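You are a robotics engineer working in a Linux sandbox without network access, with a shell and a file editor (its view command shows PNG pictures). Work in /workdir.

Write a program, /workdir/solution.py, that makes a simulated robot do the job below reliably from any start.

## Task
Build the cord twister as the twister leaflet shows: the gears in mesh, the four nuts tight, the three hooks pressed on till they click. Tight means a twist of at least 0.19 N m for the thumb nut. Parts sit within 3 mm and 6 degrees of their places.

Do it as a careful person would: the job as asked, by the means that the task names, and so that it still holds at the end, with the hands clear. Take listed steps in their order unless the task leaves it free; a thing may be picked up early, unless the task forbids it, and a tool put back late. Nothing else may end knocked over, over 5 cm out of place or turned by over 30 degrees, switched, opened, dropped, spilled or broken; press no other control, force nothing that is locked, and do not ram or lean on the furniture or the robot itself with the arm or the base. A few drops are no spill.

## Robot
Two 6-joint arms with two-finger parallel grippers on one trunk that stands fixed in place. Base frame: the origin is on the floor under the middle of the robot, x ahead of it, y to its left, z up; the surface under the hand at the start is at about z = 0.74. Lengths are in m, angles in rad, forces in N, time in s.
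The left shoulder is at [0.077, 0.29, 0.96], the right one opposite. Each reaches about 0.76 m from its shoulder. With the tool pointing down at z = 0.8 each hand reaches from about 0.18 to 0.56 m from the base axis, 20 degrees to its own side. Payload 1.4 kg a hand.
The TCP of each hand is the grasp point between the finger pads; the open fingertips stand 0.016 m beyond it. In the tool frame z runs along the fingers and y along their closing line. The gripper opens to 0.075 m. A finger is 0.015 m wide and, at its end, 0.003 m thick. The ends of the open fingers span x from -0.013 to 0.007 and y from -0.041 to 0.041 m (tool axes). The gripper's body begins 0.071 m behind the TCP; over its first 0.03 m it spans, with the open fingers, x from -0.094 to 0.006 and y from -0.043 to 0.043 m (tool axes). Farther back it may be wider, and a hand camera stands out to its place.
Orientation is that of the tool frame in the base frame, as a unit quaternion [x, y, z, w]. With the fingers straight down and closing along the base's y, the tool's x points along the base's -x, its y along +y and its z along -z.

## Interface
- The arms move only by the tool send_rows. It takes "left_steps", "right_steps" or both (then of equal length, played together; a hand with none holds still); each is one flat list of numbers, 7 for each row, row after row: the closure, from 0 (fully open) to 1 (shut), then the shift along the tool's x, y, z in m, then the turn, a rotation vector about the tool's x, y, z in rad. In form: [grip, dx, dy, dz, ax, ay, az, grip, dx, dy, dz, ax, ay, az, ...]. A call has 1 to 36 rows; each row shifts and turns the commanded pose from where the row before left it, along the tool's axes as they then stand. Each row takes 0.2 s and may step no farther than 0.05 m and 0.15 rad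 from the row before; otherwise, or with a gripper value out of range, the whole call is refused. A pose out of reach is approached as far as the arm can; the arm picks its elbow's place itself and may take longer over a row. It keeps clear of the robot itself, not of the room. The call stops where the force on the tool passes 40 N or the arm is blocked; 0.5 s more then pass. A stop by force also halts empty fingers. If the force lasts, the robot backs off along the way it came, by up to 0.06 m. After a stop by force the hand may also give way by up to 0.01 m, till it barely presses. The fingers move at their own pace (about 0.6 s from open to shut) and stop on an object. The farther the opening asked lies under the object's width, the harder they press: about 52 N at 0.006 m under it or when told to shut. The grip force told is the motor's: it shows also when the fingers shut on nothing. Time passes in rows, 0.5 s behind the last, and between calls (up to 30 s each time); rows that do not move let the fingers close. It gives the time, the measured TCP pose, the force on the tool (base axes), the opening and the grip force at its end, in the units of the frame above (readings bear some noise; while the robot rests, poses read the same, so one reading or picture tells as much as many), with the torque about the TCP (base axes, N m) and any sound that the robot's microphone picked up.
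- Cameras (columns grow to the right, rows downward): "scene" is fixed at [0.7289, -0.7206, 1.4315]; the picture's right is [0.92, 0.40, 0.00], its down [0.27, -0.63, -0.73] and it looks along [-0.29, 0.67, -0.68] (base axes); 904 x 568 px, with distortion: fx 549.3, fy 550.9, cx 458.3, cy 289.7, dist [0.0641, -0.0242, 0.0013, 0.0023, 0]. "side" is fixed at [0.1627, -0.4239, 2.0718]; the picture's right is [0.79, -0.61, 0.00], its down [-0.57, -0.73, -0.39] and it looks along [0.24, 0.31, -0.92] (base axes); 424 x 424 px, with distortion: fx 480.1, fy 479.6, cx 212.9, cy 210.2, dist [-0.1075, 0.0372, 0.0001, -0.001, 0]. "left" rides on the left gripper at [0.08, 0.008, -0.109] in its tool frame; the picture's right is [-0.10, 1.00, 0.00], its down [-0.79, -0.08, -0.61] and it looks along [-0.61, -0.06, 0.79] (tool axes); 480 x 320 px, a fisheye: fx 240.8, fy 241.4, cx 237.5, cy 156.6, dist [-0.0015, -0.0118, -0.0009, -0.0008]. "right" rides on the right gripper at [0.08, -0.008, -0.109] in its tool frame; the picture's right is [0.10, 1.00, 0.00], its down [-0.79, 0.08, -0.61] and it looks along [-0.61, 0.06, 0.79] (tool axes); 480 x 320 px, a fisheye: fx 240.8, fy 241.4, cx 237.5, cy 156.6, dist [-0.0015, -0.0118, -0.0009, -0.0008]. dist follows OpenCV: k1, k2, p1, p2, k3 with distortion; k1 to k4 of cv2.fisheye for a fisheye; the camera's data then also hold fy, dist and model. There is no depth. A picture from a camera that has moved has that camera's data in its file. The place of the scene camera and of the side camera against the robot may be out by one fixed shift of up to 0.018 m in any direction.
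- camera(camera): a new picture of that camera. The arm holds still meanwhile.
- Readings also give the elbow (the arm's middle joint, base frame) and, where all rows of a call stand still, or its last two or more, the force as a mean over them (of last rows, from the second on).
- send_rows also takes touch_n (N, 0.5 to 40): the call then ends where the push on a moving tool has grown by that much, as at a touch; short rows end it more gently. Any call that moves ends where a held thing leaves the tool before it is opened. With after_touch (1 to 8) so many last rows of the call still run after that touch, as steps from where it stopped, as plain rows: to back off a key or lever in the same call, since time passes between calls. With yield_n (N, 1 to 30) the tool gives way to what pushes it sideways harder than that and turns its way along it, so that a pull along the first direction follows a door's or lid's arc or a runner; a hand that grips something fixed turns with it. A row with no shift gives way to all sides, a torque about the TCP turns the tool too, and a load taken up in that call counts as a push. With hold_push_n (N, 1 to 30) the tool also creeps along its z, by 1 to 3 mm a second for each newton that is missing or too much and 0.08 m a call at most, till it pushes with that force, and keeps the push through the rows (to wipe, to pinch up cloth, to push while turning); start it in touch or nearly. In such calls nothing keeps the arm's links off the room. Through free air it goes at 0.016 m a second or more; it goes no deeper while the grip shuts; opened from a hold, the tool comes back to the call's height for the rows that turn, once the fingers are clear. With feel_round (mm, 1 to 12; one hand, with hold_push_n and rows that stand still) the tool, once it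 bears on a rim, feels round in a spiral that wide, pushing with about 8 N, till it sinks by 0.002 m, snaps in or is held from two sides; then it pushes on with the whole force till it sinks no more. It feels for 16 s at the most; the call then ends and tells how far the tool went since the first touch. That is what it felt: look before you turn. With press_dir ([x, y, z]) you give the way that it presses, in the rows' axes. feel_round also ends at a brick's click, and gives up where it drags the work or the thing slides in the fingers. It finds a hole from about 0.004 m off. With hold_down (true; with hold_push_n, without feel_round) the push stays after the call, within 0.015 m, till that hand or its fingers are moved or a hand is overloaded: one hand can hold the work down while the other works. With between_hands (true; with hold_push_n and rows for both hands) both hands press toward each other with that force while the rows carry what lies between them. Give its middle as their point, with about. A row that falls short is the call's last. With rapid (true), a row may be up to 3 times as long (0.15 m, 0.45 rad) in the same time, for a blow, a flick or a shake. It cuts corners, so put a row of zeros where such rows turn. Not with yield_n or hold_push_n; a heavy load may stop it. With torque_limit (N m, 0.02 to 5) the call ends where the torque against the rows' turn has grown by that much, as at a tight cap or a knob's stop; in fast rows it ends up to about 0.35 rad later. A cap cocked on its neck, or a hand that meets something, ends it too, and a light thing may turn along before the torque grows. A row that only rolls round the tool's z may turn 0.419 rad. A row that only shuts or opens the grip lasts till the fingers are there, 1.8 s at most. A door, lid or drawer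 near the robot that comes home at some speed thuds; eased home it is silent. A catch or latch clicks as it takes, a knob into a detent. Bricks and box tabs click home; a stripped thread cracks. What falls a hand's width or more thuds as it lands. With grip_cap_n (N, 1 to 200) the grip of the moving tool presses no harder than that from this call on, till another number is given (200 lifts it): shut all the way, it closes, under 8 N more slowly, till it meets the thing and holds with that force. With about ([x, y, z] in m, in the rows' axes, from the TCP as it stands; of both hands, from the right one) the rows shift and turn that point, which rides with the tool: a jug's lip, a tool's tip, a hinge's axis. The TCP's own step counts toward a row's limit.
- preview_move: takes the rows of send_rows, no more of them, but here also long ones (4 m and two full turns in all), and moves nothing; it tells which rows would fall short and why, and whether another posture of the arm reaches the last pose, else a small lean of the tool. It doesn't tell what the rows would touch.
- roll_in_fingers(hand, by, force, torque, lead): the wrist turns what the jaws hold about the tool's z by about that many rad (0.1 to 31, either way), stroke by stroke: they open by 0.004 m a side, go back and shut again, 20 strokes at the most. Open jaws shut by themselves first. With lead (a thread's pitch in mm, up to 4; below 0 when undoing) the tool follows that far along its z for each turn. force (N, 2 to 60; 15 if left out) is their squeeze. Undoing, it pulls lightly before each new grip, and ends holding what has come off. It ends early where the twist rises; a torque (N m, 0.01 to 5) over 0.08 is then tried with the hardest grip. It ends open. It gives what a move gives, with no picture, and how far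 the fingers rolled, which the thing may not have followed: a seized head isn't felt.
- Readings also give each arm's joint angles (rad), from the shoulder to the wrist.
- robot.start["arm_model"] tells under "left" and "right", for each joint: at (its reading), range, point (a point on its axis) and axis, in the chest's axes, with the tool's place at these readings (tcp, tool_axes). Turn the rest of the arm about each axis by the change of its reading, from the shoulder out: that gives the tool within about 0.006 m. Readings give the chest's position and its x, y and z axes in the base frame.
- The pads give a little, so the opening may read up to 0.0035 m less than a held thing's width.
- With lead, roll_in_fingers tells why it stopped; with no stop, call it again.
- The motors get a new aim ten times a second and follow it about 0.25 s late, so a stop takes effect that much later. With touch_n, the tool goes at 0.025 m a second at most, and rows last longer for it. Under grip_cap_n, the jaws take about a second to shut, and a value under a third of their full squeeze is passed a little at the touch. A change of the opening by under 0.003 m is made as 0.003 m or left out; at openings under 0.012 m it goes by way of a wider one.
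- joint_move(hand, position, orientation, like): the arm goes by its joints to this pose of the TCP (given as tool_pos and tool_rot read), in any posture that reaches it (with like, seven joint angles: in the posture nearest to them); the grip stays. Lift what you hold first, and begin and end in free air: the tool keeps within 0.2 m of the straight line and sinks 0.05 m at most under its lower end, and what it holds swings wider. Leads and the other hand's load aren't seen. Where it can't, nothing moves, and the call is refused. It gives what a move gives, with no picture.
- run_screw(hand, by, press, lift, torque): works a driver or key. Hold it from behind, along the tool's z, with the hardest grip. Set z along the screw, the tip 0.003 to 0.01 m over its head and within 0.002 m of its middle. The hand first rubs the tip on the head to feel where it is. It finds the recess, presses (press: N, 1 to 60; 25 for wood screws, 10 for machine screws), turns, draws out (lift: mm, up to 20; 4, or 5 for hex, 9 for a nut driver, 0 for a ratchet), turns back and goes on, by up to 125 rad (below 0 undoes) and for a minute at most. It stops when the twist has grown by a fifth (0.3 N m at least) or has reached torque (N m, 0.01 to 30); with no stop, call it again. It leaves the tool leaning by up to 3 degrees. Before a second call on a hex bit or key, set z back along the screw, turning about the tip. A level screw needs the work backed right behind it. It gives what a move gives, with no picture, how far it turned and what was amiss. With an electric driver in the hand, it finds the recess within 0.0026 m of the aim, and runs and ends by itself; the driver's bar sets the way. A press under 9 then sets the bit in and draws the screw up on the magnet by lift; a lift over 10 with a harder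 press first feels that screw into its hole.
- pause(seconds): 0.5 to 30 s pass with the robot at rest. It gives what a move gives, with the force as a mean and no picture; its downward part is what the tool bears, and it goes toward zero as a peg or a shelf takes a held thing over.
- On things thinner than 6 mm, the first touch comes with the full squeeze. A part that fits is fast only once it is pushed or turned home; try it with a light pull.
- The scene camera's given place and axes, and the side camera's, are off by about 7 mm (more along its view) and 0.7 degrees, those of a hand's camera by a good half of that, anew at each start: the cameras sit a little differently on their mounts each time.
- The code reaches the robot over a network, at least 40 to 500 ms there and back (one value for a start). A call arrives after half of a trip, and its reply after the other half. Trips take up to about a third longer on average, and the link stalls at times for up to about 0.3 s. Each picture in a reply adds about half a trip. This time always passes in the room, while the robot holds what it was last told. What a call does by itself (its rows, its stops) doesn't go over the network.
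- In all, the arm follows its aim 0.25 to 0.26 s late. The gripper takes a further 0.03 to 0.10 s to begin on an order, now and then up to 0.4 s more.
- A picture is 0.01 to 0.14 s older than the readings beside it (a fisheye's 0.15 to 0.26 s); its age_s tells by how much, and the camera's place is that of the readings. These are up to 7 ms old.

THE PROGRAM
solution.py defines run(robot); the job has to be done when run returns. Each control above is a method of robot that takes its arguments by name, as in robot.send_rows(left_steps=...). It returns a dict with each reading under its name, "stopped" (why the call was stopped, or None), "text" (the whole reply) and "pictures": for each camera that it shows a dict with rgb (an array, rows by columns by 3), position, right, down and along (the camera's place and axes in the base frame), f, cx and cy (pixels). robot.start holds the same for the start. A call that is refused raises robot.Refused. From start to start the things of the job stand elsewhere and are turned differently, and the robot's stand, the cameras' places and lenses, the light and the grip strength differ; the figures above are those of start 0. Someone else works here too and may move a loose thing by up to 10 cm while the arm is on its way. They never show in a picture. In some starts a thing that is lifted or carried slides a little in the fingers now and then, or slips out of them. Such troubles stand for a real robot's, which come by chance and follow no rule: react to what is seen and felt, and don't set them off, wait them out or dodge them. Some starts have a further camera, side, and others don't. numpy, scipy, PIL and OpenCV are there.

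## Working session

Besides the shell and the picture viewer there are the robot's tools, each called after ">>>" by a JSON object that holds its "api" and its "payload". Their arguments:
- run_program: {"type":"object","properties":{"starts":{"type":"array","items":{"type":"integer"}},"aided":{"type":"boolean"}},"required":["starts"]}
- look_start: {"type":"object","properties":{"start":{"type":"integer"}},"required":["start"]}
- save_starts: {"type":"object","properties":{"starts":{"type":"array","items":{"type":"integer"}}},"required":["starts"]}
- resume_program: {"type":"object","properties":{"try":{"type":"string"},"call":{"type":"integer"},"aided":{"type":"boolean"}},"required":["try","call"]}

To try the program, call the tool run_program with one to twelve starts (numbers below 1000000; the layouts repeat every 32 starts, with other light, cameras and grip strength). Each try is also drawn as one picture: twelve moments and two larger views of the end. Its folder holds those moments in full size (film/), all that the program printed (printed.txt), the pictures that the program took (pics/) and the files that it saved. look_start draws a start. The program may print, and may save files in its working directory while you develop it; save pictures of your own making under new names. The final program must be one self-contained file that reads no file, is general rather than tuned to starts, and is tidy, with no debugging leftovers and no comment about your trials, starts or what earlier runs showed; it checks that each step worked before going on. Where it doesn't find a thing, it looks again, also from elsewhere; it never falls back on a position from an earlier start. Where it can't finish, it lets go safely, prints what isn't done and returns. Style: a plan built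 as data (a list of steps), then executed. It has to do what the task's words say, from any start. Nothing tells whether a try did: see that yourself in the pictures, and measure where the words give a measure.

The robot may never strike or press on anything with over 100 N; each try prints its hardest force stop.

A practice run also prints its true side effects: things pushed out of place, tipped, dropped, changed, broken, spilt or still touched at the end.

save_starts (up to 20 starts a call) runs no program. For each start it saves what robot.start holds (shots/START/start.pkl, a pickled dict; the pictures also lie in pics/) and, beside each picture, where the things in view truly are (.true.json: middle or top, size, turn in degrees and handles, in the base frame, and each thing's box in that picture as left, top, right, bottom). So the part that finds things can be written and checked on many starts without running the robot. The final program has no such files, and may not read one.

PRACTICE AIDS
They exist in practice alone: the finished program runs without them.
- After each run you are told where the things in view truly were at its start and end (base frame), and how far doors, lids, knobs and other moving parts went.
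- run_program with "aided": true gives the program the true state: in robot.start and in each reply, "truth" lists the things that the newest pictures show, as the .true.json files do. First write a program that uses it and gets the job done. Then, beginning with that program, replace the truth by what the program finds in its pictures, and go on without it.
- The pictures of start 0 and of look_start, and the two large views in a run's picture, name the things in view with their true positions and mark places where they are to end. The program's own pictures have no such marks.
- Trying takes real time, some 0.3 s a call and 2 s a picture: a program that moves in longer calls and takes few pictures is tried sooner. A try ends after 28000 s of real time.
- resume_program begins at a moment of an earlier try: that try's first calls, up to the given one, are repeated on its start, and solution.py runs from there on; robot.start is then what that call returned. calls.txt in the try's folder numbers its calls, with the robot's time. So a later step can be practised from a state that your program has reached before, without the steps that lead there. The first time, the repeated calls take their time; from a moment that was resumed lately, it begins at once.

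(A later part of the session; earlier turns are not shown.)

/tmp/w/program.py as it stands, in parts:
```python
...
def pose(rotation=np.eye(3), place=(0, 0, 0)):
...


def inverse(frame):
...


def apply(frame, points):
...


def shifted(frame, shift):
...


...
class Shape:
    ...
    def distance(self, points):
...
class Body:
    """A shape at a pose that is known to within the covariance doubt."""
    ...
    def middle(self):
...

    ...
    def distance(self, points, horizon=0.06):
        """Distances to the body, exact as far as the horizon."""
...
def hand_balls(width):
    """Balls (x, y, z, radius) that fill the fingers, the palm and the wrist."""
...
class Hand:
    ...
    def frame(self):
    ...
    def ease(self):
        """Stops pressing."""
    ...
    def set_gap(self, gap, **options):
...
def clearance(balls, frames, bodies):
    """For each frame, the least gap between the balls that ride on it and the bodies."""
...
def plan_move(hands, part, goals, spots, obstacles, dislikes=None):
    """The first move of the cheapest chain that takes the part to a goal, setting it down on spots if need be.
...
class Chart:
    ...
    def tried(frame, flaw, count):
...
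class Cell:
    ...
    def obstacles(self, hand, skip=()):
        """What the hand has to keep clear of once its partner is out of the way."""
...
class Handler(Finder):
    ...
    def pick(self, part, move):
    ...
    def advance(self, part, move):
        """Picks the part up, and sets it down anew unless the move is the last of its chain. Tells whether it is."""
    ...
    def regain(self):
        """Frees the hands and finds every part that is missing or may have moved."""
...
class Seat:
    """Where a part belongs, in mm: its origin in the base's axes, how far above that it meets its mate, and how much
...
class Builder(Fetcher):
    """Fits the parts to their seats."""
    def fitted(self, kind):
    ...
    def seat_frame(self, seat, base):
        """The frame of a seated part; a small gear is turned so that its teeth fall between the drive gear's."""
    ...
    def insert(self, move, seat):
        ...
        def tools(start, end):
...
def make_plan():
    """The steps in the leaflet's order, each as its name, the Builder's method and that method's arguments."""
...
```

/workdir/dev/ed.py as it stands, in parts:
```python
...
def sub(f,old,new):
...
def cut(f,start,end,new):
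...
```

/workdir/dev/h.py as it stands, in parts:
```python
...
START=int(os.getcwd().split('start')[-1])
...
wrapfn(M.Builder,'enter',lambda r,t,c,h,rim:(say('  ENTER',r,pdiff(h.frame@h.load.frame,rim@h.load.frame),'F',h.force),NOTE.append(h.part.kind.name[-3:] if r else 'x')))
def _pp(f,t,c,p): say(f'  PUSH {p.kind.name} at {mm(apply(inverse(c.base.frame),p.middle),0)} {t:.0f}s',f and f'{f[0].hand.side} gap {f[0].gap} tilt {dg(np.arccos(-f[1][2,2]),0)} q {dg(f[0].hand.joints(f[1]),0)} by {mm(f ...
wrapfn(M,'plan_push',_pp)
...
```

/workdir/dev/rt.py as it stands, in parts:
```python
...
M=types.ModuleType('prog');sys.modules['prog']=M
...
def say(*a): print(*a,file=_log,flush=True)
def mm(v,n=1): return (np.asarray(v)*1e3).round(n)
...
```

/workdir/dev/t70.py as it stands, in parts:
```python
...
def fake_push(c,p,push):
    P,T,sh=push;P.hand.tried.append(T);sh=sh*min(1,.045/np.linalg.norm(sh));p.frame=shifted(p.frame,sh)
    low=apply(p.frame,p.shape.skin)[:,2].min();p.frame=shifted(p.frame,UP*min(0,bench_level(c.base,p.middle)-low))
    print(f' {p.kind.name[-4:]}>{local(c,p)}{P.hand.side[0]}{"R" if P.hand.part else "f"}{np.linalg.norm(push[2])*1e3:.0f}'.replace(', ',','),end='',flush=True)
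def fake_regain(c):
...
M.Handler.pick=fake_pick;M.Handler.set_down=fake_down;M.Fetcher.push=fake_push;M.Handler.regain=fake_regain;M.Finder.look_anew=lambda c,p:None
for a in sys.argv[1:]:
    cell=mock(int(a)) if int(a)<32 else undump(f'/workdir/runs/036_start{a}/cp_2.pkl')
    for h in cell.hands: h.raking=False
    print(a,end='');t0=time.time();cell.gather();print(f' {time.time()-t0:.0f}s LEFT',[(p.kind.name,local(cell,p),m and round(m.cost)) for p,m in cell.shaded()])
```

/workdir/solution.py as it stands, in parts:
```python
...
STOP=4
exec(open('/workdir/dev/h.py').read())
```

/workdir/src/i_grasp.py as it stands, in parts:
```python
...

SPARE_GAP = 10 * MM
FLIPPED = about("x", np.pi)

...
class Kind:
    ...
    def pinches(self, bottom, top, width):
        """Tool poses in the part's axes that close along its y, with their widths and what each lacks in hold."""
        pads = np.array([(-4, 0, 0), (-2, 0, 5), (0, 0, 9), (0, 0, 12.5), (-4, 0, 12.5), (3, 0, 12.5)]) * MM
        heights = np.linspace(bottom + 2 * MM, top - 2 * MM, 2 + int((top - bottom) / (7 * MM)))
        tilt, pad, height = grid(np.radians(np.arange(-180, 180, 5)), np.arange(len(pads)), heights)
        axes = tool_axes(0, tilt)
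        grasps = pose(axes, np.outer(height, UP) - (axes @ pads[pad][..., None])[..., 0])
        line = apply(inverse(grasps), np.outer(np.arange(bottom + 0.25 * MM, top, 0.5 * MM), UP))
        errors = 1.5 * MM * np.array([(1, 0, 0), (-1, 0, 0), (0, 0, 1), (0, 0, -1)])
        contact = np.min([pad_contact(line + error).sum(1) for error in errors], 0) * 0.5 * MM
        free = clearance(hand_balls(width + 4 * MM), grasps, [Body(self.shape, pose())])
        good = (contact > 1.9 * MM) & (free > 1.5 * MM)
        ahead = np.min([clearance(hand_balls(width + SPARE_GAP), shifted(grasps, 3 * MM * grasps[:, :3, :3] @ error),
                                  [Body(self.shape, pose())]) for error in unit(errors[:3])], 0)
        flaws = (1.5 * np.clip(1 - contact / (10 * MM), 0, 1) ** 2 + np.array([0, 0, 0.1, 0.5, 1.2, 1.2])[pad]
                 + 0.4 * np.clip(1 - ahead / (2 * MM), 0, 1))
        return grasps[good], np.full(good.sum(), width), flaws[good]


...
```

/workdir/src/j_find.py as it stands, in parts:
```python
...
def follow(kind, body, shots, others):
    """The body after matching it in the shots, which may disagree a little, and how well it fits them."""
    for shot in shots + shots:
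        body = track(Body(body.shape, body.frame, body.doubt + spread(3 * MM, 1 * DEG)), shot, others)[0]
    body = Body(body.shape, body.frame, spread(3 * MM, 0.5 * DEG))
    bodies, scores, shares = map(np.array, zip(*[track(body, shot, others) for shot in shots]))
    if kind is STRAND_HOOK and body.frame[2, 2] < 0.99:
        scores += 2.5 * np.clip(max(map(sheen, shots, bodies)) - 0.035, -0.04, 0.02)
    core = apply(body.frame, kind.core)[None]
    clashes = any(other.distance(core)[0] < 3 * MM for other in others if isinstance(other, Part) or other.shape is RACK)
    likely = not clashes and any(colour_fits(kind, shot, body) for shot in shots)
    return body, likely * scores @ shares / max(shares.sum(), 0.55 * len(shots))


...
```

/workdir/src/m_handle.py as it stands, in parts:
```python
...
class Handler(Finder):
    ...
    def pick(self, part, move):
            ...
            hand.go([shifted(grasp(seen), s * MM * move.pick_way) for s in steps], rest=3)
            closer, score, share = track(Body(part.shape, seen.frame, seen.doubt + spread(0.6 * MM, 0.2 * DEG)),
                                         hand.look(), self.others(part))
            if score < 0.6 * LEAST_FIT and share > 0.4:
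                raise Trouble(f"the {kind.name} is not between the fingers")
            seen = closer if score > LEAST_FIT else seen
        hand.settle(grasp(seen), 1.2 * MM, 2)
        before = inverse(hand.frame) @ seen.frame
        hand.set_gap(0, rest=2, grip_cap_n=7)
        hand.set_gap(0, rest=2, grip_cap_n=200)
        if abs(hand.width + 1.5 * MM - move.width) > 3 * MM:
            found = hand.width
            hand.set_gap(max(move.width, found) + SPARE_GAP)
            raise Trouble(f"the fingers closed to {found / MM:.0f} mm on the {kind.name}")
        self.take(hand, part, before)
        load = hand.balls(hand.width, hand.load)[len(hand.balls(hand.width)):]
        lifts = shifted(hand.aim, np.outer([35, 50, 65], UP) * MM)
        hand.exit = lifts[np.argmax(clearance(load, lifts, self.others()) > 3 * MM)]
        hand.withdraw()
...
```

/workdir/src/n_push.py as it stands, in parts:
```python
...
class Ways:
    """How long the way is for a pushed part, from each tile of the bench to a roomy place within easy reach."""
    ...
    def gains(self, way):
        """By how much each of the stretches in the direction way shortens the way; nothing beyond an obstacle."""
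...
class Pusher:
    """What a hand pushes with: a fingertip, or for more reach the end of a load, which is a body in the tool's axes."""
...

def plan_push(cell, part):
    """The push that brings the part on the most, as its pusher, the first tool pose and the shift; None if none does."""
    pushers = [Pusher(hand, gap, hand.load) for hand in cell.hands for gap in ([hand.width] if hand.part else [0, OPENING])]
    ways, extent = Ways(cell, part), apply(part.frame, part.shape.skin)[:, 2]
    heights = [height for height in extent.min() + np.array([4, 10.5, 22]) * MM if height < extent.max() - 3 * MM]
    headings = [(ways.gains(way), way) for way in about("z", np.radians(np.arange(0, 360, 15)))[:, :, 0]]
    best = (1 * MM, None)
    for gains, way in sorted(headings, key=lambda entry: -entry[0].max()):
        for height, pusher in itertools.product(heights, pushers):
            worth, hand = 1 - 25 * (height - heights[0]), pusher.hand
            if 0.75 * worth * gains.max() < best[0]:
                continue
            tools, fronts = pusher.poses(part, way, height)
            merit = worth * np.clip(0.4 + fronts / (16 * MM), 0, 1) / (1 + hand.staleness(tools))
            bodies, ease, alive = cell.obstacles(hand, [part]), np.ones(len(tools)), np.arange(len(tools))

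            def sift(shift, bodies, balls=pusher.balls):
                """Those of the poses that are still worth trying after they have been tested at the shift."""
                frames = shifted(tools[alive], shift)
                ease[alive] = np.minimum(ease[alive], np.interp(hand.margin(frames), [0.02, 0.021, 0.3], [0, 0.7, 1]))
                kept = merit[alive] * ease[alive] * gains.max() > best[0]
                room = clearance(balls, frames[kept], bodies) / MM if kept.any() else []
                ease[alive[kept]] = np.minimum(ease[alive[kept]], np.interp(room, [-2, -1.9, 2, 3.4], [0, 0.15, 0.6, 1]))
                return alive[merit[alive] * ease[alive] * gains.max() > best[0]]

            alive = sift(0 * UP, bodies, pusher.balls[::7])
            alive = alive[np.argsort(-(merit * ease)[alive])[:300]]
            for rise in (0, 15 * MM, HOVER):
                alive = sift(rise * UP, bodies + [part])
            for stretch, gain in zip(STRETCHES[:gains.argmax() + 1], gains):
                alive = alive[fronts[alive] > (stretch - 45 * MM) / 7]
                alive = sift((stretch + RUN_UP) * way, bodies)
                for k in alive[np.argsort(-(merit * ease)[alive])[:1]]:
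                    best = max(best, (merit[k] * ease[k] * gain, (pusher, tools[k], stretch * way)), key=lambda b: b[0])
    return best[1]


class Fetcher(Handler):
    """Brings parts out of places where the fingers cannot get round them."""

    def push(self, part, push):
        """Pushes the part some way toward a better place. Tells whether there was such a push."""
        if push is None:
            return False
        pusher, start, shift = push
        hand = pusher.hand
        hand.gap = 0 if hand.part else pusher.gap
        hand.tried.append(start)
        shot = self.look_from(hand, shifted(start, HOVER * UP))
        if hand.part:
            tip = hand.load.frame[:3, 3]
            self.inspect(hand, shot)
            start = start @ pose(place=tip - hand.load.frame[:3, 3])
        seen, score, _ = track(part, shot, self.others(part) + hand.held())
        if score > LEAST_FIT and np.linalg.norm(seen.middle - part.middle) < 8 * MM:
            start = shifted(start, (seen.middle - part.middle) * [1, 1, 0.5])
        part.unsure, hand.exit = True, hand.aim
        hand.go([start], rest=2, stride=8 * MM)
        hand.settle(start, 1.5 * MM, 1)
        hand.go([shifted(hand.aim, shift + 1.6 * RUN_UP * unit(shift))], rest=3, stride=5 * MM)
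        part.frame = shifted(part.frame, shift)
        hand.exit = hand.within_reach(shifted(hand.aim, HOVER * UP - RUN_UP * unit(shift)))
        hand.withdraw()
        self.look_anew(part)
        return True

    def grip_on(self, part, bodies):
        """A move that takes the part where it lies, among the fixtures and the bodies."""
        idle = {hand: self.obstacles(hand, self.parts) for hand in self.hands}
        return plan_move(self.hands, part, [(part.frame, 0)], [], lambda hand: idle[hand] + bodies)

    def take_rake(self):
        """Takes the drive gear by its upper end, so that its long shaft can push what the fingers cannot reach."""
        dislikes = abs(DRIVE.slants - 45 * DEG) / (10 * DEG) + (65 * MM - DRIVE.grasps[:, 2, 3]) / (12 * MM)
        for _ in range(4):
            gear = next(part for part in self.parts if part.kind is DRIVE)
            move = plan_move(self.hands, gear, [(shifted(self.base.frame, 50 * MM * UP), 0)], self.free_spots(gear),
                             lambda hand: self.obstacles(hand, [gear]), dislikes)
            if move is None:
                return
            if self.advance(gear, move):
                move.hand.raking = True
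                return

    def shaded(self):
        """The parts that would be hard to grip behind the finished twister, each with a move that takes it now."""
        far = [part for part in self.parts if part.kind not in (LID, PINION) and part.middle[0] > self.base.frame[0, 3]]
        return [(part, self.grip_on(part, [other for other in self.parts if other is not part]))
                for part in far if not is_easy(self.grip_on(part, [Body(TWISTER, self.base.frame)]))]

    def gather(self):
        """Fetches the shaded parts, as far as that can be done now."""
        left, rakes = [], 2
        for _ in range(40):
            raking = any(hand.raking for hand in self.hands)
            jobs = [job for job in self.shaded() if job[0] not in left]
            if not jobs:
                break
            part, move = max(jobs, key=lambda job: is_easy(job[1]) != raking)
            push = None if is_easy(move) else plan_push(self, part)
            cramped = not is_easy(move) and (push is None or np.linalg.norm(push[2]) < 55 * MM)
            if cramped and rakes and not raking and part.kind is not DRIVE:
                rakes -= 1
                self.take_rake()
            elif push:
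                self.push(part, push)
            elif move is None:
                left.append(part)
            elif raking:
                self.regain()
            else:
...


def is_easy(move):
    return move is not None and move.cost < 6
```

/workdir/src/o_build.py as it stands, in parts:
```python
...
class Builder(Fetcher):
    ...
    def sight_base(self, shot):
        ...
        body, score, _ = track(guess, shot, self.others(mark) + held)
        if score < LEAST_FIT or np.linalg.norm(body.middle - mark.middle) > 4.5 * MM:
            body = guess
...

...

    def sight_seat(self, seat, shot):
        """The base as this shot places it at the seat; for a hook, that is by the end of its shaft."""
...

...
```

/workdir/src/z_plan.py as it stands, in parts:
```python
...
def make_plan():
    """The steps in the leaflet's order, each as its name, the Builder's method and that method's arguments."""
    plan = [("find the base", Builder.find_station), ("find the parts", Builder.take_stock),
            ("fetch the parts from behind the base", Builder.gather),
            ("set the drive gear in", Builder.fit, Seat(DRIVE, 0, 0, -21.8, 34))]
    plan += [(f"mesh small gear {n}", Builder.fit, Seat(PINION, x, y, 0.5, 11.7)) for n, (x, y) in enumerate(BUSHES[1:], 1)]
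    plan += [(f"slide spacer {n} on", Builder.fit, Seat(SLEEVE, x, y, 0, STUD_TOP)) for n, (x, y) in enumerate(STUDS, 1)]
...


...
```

View /workdir/v/m.png

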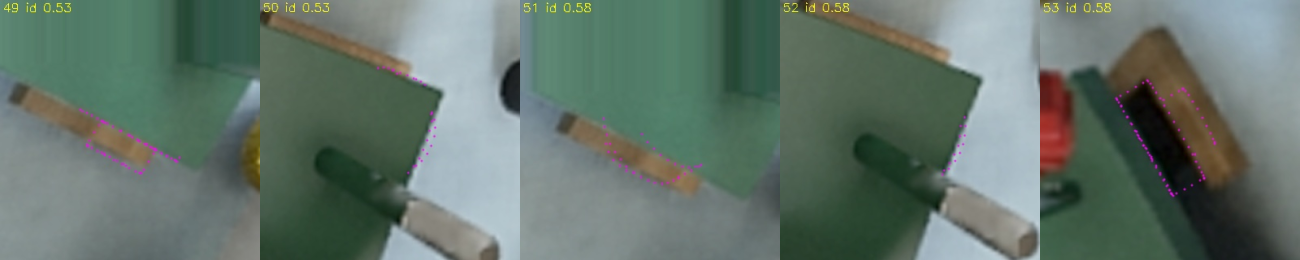

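```bash
cd /workdir && cat > /tmp/e2.py <<'EOF'
exec(open('/workdir/dev/ed.py').read())
sub('j_find','''    clashes = any(other.distance(core)[0] < 3 * MM for other in others if isinstance(other, Part) or other.shape is RACK)
''','''    solids = [other for other in others if isinstance(other, Part) or other.shape in (RACK, STOPS)]
    clashes = any(solid.distance(core)[0] < 4.5 * MM for solid in solids)
''')
sub('o_build','np.linalg.norm(body.middle - mark.middle) > 4.5 * MM:','np.linalg.norm(body.middle - mark.middle) > (12 if score > 0.65 else 4.5) * MM:')
sub('m_handle','''        hand.set_gap(0, rest=2, grip_cap_n=7)
        hand.set_gap(0, rest=2, grip_cap_n=200)
''','''        for squeeze in (7 if move.width > THIN else 200, 200):
            hand.set_gap(0, rest=2, grip_cap_n=squeeze)
''')
sub('i_grasp','''SPARE_GAP = 10 * MM
''','''SPARE_GAP, THIN = 10 * MM, 10 * MM
''')
sub('i_grasp','''        flaws = (1.5 * np.clip(1 - contact / (10 * MM), 0, 1) ** 2 + np.array([0, 0, 0.1, 0.5, 1.2, 1.2])[pad]
                 + 0.4 * np.clip(1 - ahead / (2 * MM), 0, 1))
''','''        on_hub = [clearance(hand_balls(width + 4 * MM), shifted(grasps, -sag * MM * UP), [Body(self.shape, pose())]) < 0
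                  for sag in (2.5, 3.5, 4.5)]
        flaws = (1.5 * np.clip(1 - contact / (10 * MM), 0, 1) ** 2 + np.array([0, 0, 0.1, 0.5, 1.2, 1.2])[pad]
                 + 0.4 * np.clip(1 - ahead / (2 * MM), 0, 1) + 0.5 * (width < THIN) * np.sum(on_hub, 0))
''')
cut('n_push','def plan_push(cell, part):','    heights = [','''class Push:
    """A straight push: the first tool pose, the shift, and by about how much it shortens the part's way."""

    def __init__(self, worth, pusher=None, start=None, shift=None):
        self.worth, self.pusher, self.start, self.shift = worth, pusher, start, shift


def plan_push(cell, part, pushers=(), skip=()):
    """The best push of the part, with the pushers or else with the hands as they are, as if skip were not there."""
    pushers = pushers or [Pusher(hand, gap, hand.load) for hand in cell.hands
                          for gap in ([hand.width] if hand.part else [0, OPENING])]
    ways, extent = Ways(cell, part), apply(part.frame, part.shape.skin)[:, 2]
''')
sub('n_push','best = (1 * MM, None)','best = Push(1 * MM)')
sub('n_push','gains.max() < best[0]:','gains.max() < best.worth:')
sub('n_push','cell.obstacles(hand, [part]), np.ones','cell.obstacles(hand, [part, *skip]), np.ones')
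sub('n_push','kept = merit[alive] * ease[alive] * gains.max() > best[0]','kept = merit[alive] * ease[alive] * gains.max() > best.worth')
sub('n_push','return alive[merit[alive] * ease[alive] * gains.max() > best[0]]','return alive[merit[alive] * ease[alive] * gains.max() > best.worth]')
sub('n_push','''                    best = max(best, (merit[k] * ease[k] * gain, (pusher, tools[k], stretch * way)), key=lambda b: b[0])
    return best[1]
''','''                    if merit[k] * ease[k] * gain > best.worth:
                        best = Push(merit[k] * ease[k] * gain, pusher, tools[k], stretch * way)
    return best
''')
sub('n_push','''        if push is None:
            return False
        pusher, start, shift = push
        hand = pusher.hand
        hand.gap = 0 if hand.part else pusher.gap
''','''        if push.pusher is None:
            return False
        hand, start, shift = push.pusher.hand, push.start, push.shift
        hand.gap = 0 if hand.part else push.pusher.gap
''')
cut('n_push','    def take_rake(self):','    def shaded(self):','''    def plan_rake(self, part, to_beat):
        """The move that takes the fitted drive gear by its upper end, so that its long shaft can push the part.

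        None unless that push is worth more than to_beat.
        """
        gear, best = next(other for other in self.parts if other.kind is DRIVE), None
        dislikes = abs(DRIVE.slants - 45 * DEG) / (10 * DEG) + (65 * MM - DRIVE.grasps[:, 2, 3]) / (12 * MM)
        for hand in self.hands:
            move = plan_move([hand], gear, [(gear.frame, 0)], [], lambda hand: self.obstacles(hand, [gear]), dislikes)
            if move and to_beat < 40 * MM:
                rake = Pusher(hand, move.width, Body(DRIVE_GEAR, inverse(move.pick) @ gear.frame))
                worth = plan_push(self, part, [rake], [gear]).worth
                best, to_beat = (move, worth) if worth > to_beat else (best, to_beat)
        return best

''')
cut('n_push','    def gather(self):','def is_easy','\n')
sub('o_build','''    def sight_seat(self, seat, shot):''','''    def gather(self, seat):
        """Fetches the shaded parts, as far as that can be done now. seat is that of the drive gear, which may rake."""
        self.fit(seat)
        for _ in range(24):
            jobs = sorted(self.shaded(), key=lambda job: job[1].cost if job[1] else np.inf)
            if jobs and is_easy(jobs[0][1]):
                self.relocate(*jobs[0])
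            elif not any(self.shove(part, seat) for part, _ in jobs):
                if not jobs or jobs[0][1] is None:
                    return
                self.relocate(*jobs[0])

    def shove(self, part, seat):
        """Pushes the part with a finger, or rakes the shaded parts with the drive gear. Tells whether it could."""
        push, gear = plan_push(self, part), self.fitted(DRIVE)[0]
        move = plan_rake(self, part, gear, 1.5 * push.worth + 2 * MM)
        if move is None:
            return self.push(part, push)
        gear.seat = None
        self.advance(gear, move)
        move.hand.raking = True
        for _ in range(12):
            if not any(self.push(part, plan_push(self, part)) for part, grip in self.shaded() if not is_easy(grip)):
                break
        move.hand.raking = False
        self.insert(move, seat)
        return True

    def sight_seat(self, seat, shot):''')
s=open('/workdir/src/n_push.py').read()
i=s.index('    def plan_rake(');j=s.index('    def shaded(')
s=s[:i]+s[j:]
s=s.replace('class Fetcher(Handler):','''def plan_rake(cell, part, gear, to_beat):
    """The move that takes the drive gear by its upper end, if its long shaft can then do better than to_beat."""
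    dislikes = abs(DRIVE.slants - 45 * DEG) / (10 * DEG) + (65 * MM - DRIVE.grasps[:, 2, 3]) / (12 * MM)
    best = None
    for hand in cell.hands if to_beat < 45 * MM else []:
        move = plan_move([hand], gear, [(gear.frame, 0)], [], lambda hand: cell.obstacles(hand, [gear]), dislikes)
        if move:
            rake = Pusher(hand, move.width, Body(DRIVE_GEAR, inverse(move.pick) @ gear.frame))
            worth = plan_push(cell, part, [rake], [gear]).worth
            best, to_beat = (move, worth) if worth > to_beat else (best, to_beat)
    return best


class Fetcher(Handler):''')
s=s.replace('''    def grip_on(self''','''    def relocate(self, part, move):
        move.hand.tried.append(move.pick)
        self.pick(part, move)
        self.regain()

    def grip_on(self''')
s=s.replace('''        far = [part for part in self.parts if part.kind not in (LID, PINION) and part.middle[0] > self.base.frame[0, 3]]
''','''        far = [part for part in self.parts
               if part.kind in (SLEEVE, THUMB_NUT, STRAND_HOOK) and part.middle[0] > self.base.frame[0, 3]]
''')
open('/workdir/src/n_push.py','w').write(s)
sub('z_plan','''    plan = [("find the base", Builder.find_station), ("find the parts", Builder.take_stock),
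            ("fetch the parts from behind the base", Builder.gather),
            ("set the drive gear in", Builder.fit, Seat(DRIVE, 0, 0, -21.8, 34))]
''','''    centre = Seat(DRIVE, 0, 0, -21.8, 34)
    plan = [("find the base", Builder.find_station), ("find the parts", Builder.take_stock),
            ("set the drive gear in", Builder.fit, centre), ("fetch the parts from behind the base", Builder.gather, centre)]
''')
sub('dev/h.py',"def _pp(f,t,c,p): say(f'  PUSH {p.kind.name} at","def _pp(P,t,c,p,*hyp): f=P.pusher and (P.pusher,P.start,P.shift);say(f'  PUSH{\"?\"*len(hyp[:1])} worth {mm(P.worth,0)} {p.kind.name} at")
sub('dev/h.py',";NOTE.append(('rake' if f[0].hand.part else 'push') if f else 'nopush')","\nwrapfn(M.Fetcher,'push',before=lambda c,p,P:P.pusher and (NOTE.append('rake' if P.pusher.hand.part else 'push'),say('  DO PUSH')))")
sub('dev/t70.py',"    P,T,sh=push;","    if not push.pusher: return False\n    P,T,sh=push.pusher,push.start,push.shift;")
sub('dev/t70.py',"{np.linalg.norm(push[2])*1e3:.0f}'.replace(', ',','),end='',flush=True)","{np.linalg.norm(push.shift)*1e3:.0f}'.replace(', ',','),end='',flush=True);return True")
sub('dev/t70.py',"for a in sys.argv[1:]:","""SEAT=M.make_plan()[2][2]
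def fake_fit(c,seat):
    g=[p for p in c.parts if p.kind is DRIVE][0];g.frame=c.seat_frame(seat,c.base.frame);g.seat=seat
def fake_insert(c,move,seat):
    h=move.hand;p=h.part;h.load=h.part=None;c.parts.append(p);h.gap=OPENING;h.tried.pop();fake_fit(c,seat);print(' [seat]',end='')
M.Builder.fit=fake_fit;M.Builder.insert=fake_insert
for a in sys.argv[1:]:""")
sub('dev/t70.py',"cell.gather();","cell.gather(SEAT);")
sub('dev/t70.py',"runs/036_start{a}","runs/038_start{a}")
EOF
python /tmp/e2.py; python dev/chk.py; sed -n '/def shaded/,$p' src/n_push.py; nproc; for s in 33 56 60 59 62 47 35 51 53 61; do (python dev/t70.py $s > /tmp/g_$s.txt 2>&1 &) ; done; sleep 150; cat /tmp/g_{33,56,60,59,62,47,35,51,53,61}.txt | cut -c1-700
```

```text
undefined {}
unused []
self.x undefined set()
attrs unused set()
long [1275, 1705, 1881, 2472] lines 2499
    def shaded(self):
        """The parts that would be hard to grip behind the finished twister, each with a move that takes it now."""
        far = [part for part in self.parts
               if part.kind in (SLEEVE, THUMB_NUT, STRAND_HOOK) and part.middle[0] > self.base.frame[0, 3]]
        return [(part, self.grip_on(part, [other for other in self.parts if other is not part]))
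                for part in far if not is_easy(self.grip_on(part, [Body(TWISTER, self.base.frame)]))]


def is_easy(move):
    return move is not None and move.cost < 6
2
Traceback (most recent call last):
  File "/workdir/dev/t70.py", line 22, in <module>
    cell=mock(int(a)) if int(a)<32 else undump(f'/workdir/runs/038_start{a}/cp_2.pkl')
                                        ~~~~~~^^^^^^^^^^^^^^^^^^^^^^^^^^^^^^^^^^^^^^^^
  File "<string>", line 49, in undump
AttributeError: Can't get attribute 'Fetcher.gather' on <module 'prog'>
Traceback (most recent call last):
  File "/workdir/dev/t70.py", line 22, in <module>
    cell=mock(int(a)) if int(a)<32 else undump(f'/workdir/runs/038_start{a}/cp_2.pkl')
                                        ~~~~~~^^^^^^^^^^^^^^^^^^^^^^^^^^^^^^^^^^^^^^^^
  File "<string>", line 49, in undump
AttributeError: Can't get attribute 'Fetcher.gather' on <module 'prog'>
Traceback (most recent call last):
  File "/workdir/dev/t70.py", line 22, in <module>
    cell=mock(int(a)) if int(a)<32 else undump(f'/workdir/runs/038_start{a}/cp_2.pkl')
                                        ~~~~~~^^^^^^^^^^^^^^^^^^^^^^^^^^^^^^^^^^^^^^^^
  File "<string>", line 49, in undump
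AttributeError: Can't get attribute 'Fetcher.gather' on <module 'prog'>
Traceback (most recent call last):
  File "/workdir/dev/t70.py", line 22, in <module>
    cell=mock(int(a)) if int(a)<32 else undump(f'/workdir/runs/038_start{a}/cp_2.pkl')
                                        ~~~~~~^^^^^^^^^^^^^^^^^^^^^^^^^^^^^^^^^^^^^^^^
  File "<string>", line 49, in undump
AttributeError: Can't get attribute 'Fetcher.gather' on <module 'prog'>
Traceback (most recent call last):
  File "/workdir/dev/t70.py", line 22, in <module>
    cell=mock(int(a)) if int(a)<32 else undump(f'/workdir/runs/038_start{a}/cp_2.pkl')
                                        ~~~~~~^^^^^^^^^^^^^^^^^^^^^^^^^^^^^^^^^^^^^^^^
  File "<string>", line 49, in undump
AttributeError: Can't get attribute 'Fetcher.gather' on <module 'prog'>
Traceback (most recent call last):
  File "/workdir/dev/t70.py", line 22, in <module>
    cell=mock(int(a)) if int(a)<32 else undump(f'/workdir/runs/038_start{a}/cp_2.pkl')
                                        ~~~~~~^^^^^^^^^^^^^^^^^^^^^^^^^^^^^^^^^^^^^^^^
  File "<string>", line 49, in undump
AttributeError: Can't get attribute 'Fetcher.gather' on <module 'prog'>
Traceback (most recent call last):
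  File "/workdir/dev/t70.py", line 22, in <module>
    cell=mock(int(a)) if int(a)<32 else undump(f'/workdir/runs/038_start{a}/cp_2.pkl')
                                        ~~~~~~^^^^^^^^^^^^^^^^^^^^^^^^^^^^^^^^^^^^^^^^
  File "<string>", line 49, in undump
AttributeError: Can't get attribute 'Fetcher.gather' on <module 'prog'>
Traceback (most recent call last):
  File "/workdir/dev/t70.py", line 22, in <module>
    cell=mock(int(a)) if int(a)<32 else undump(f'/workdir/runs/038_start{a}/cp_2.pkl')
                                        ~~~~~~^^^^^^^^^^^^^^^^^^^^^^^^^^^^^^^^^^^^^^^^
  File "<string>", line 49, in undump
AttributeError: Can't get attribute 'Fetcher.gather' on <module 'prog'>
Traceback (most recent call last):
  File "/workdir/dev/t70.py", line 22, in <module>
    cell=mock(int(a)) if int(a)<32 else undump(f'/workdir/runs/038_start{a}/cp_2.pkl')
                                        ~~~~~~^^^^^^^^^^^^^^^^^^^^^^^^^^^^^^^^^^^^^^^^
  File "<string>", line 49, in undump
AttributeError: Can't get attribute 'Fetcher.gather' on <module 'prog'>
Traceback (most recent call last):
  File "/workdir/dev/t70.py", line 22, in <module>
    cell=mock(int(a)) if int(a)<32 else undump(f'/workdir/runs/038_start{a}/cp_2.pkl')
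                                        ~~~~~~^^^^^^^^^^^^^^^^^^^^^^^^^^^^^^^^^^^^^^^^
  File "<string>", line 49, in undump
AttributeError: Can't get attribute 'Fetcher.gather' on <module 'prog'>
```

```bash
cd /workdir && sed -i 's/^SEAT=M.make_plan/M.Fetcher.gather=None\nSEAT=M.make_plan/' dev/t70.py && (timeout 280 python dev/t70.py 33 56 60 47 53 > /tmp/g1.txt 2>&1 & timeout 280 python dev/t70.py 62 59 35 51 61 > /tmp/g2.txt 2>&1; wait); cat /tmp/g1.txt /tmp/g2.txt | cut -c1-800
```

```text
33 [pick drive l w7 a45 c1]  nut>[108,-79]lR60  nut>[69,-102]lR90 hook>[21,360]lR105 hook>[-10,392]lR60 hook>[104,225]lR75 hook>[65,248]lR120 [seat] 61s LEFT []
56 [pick drive l w7 a45 c1] hook>[128,84]lR105 hook>[139,127]lR105 hook>[151,171]lR75 hook>[151,216]lR105 hook>[139,259]lR90 hook>[127,302]lR105 hook>[127,347]lR60 [seat] 35s LEFT []
60 hook>[63,293]lf120 [pick drive l w7 a45 c1] hook>[95,-73]lR20 hook>[56,-96]lR75 hook>[13,-107]lR90 [seat] 64s LEFT []
47 [pick drive l w7 a45 c1] hook>[98,221]lR120 hook>[137,100]lR120 hook>[137,145]lR120 hook>[137,190]lR120 hook>[137,235]lR120 hook>[137,280]lR105 hook>[125,324]lR120 [seat] 33s LEFT []
53  nut>[125,48]lf45  nut>[103,87]lf60  nut>[59,99]lf60 hook>[71,257]lf120 20s LEFT []
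62 [pick drive l w7 a45 c1] acer>[94,-86]lR75 acer>[54,-109]lR90 [seat] 16s LEFT []
59  nut>[141,-272]rf60 [pick drive r w7 a45 c1] acer>[149,-107]rR90 acer>[149,-152]rR120 acer>[160,-196]rR105 acer>[171,-239]rR90 acer>[171,-284]rR45 acer>[148,-323]rR120 hook>[71,205]lf120 hook>[27,217]lf90 hook>[143,92]lf120 hook>[155,135]lf120 [seat] 66s LEFT []
35 [pick drive l w7 a45 c1]  nut>[91,-86]lR60  nut>[48,-98]lR90 [seat] 35s LEFT []
51 [pick drive l w7 a45 c1] hook>[120,70]lR120 hook>[120,115]lR90 hook>[120,160]lR120 hook>[120,205]lR75 [seat] 34s LEFT []
61 hook>[-21,123]lf75 25s LEFT []
```

```bash
cd /workdir && cat > solution.py <<'EOF'
LIMIT=3700
SKIP=lambda n:n.startswith('tighten') and n[-1]!='4123'[START%4]
exec(open('/workdir/dev/h.py').read())
EOF
df -h /workdir | tail -1
```

```text
/dev/vda        252G  9.9G   72G  13% /
```

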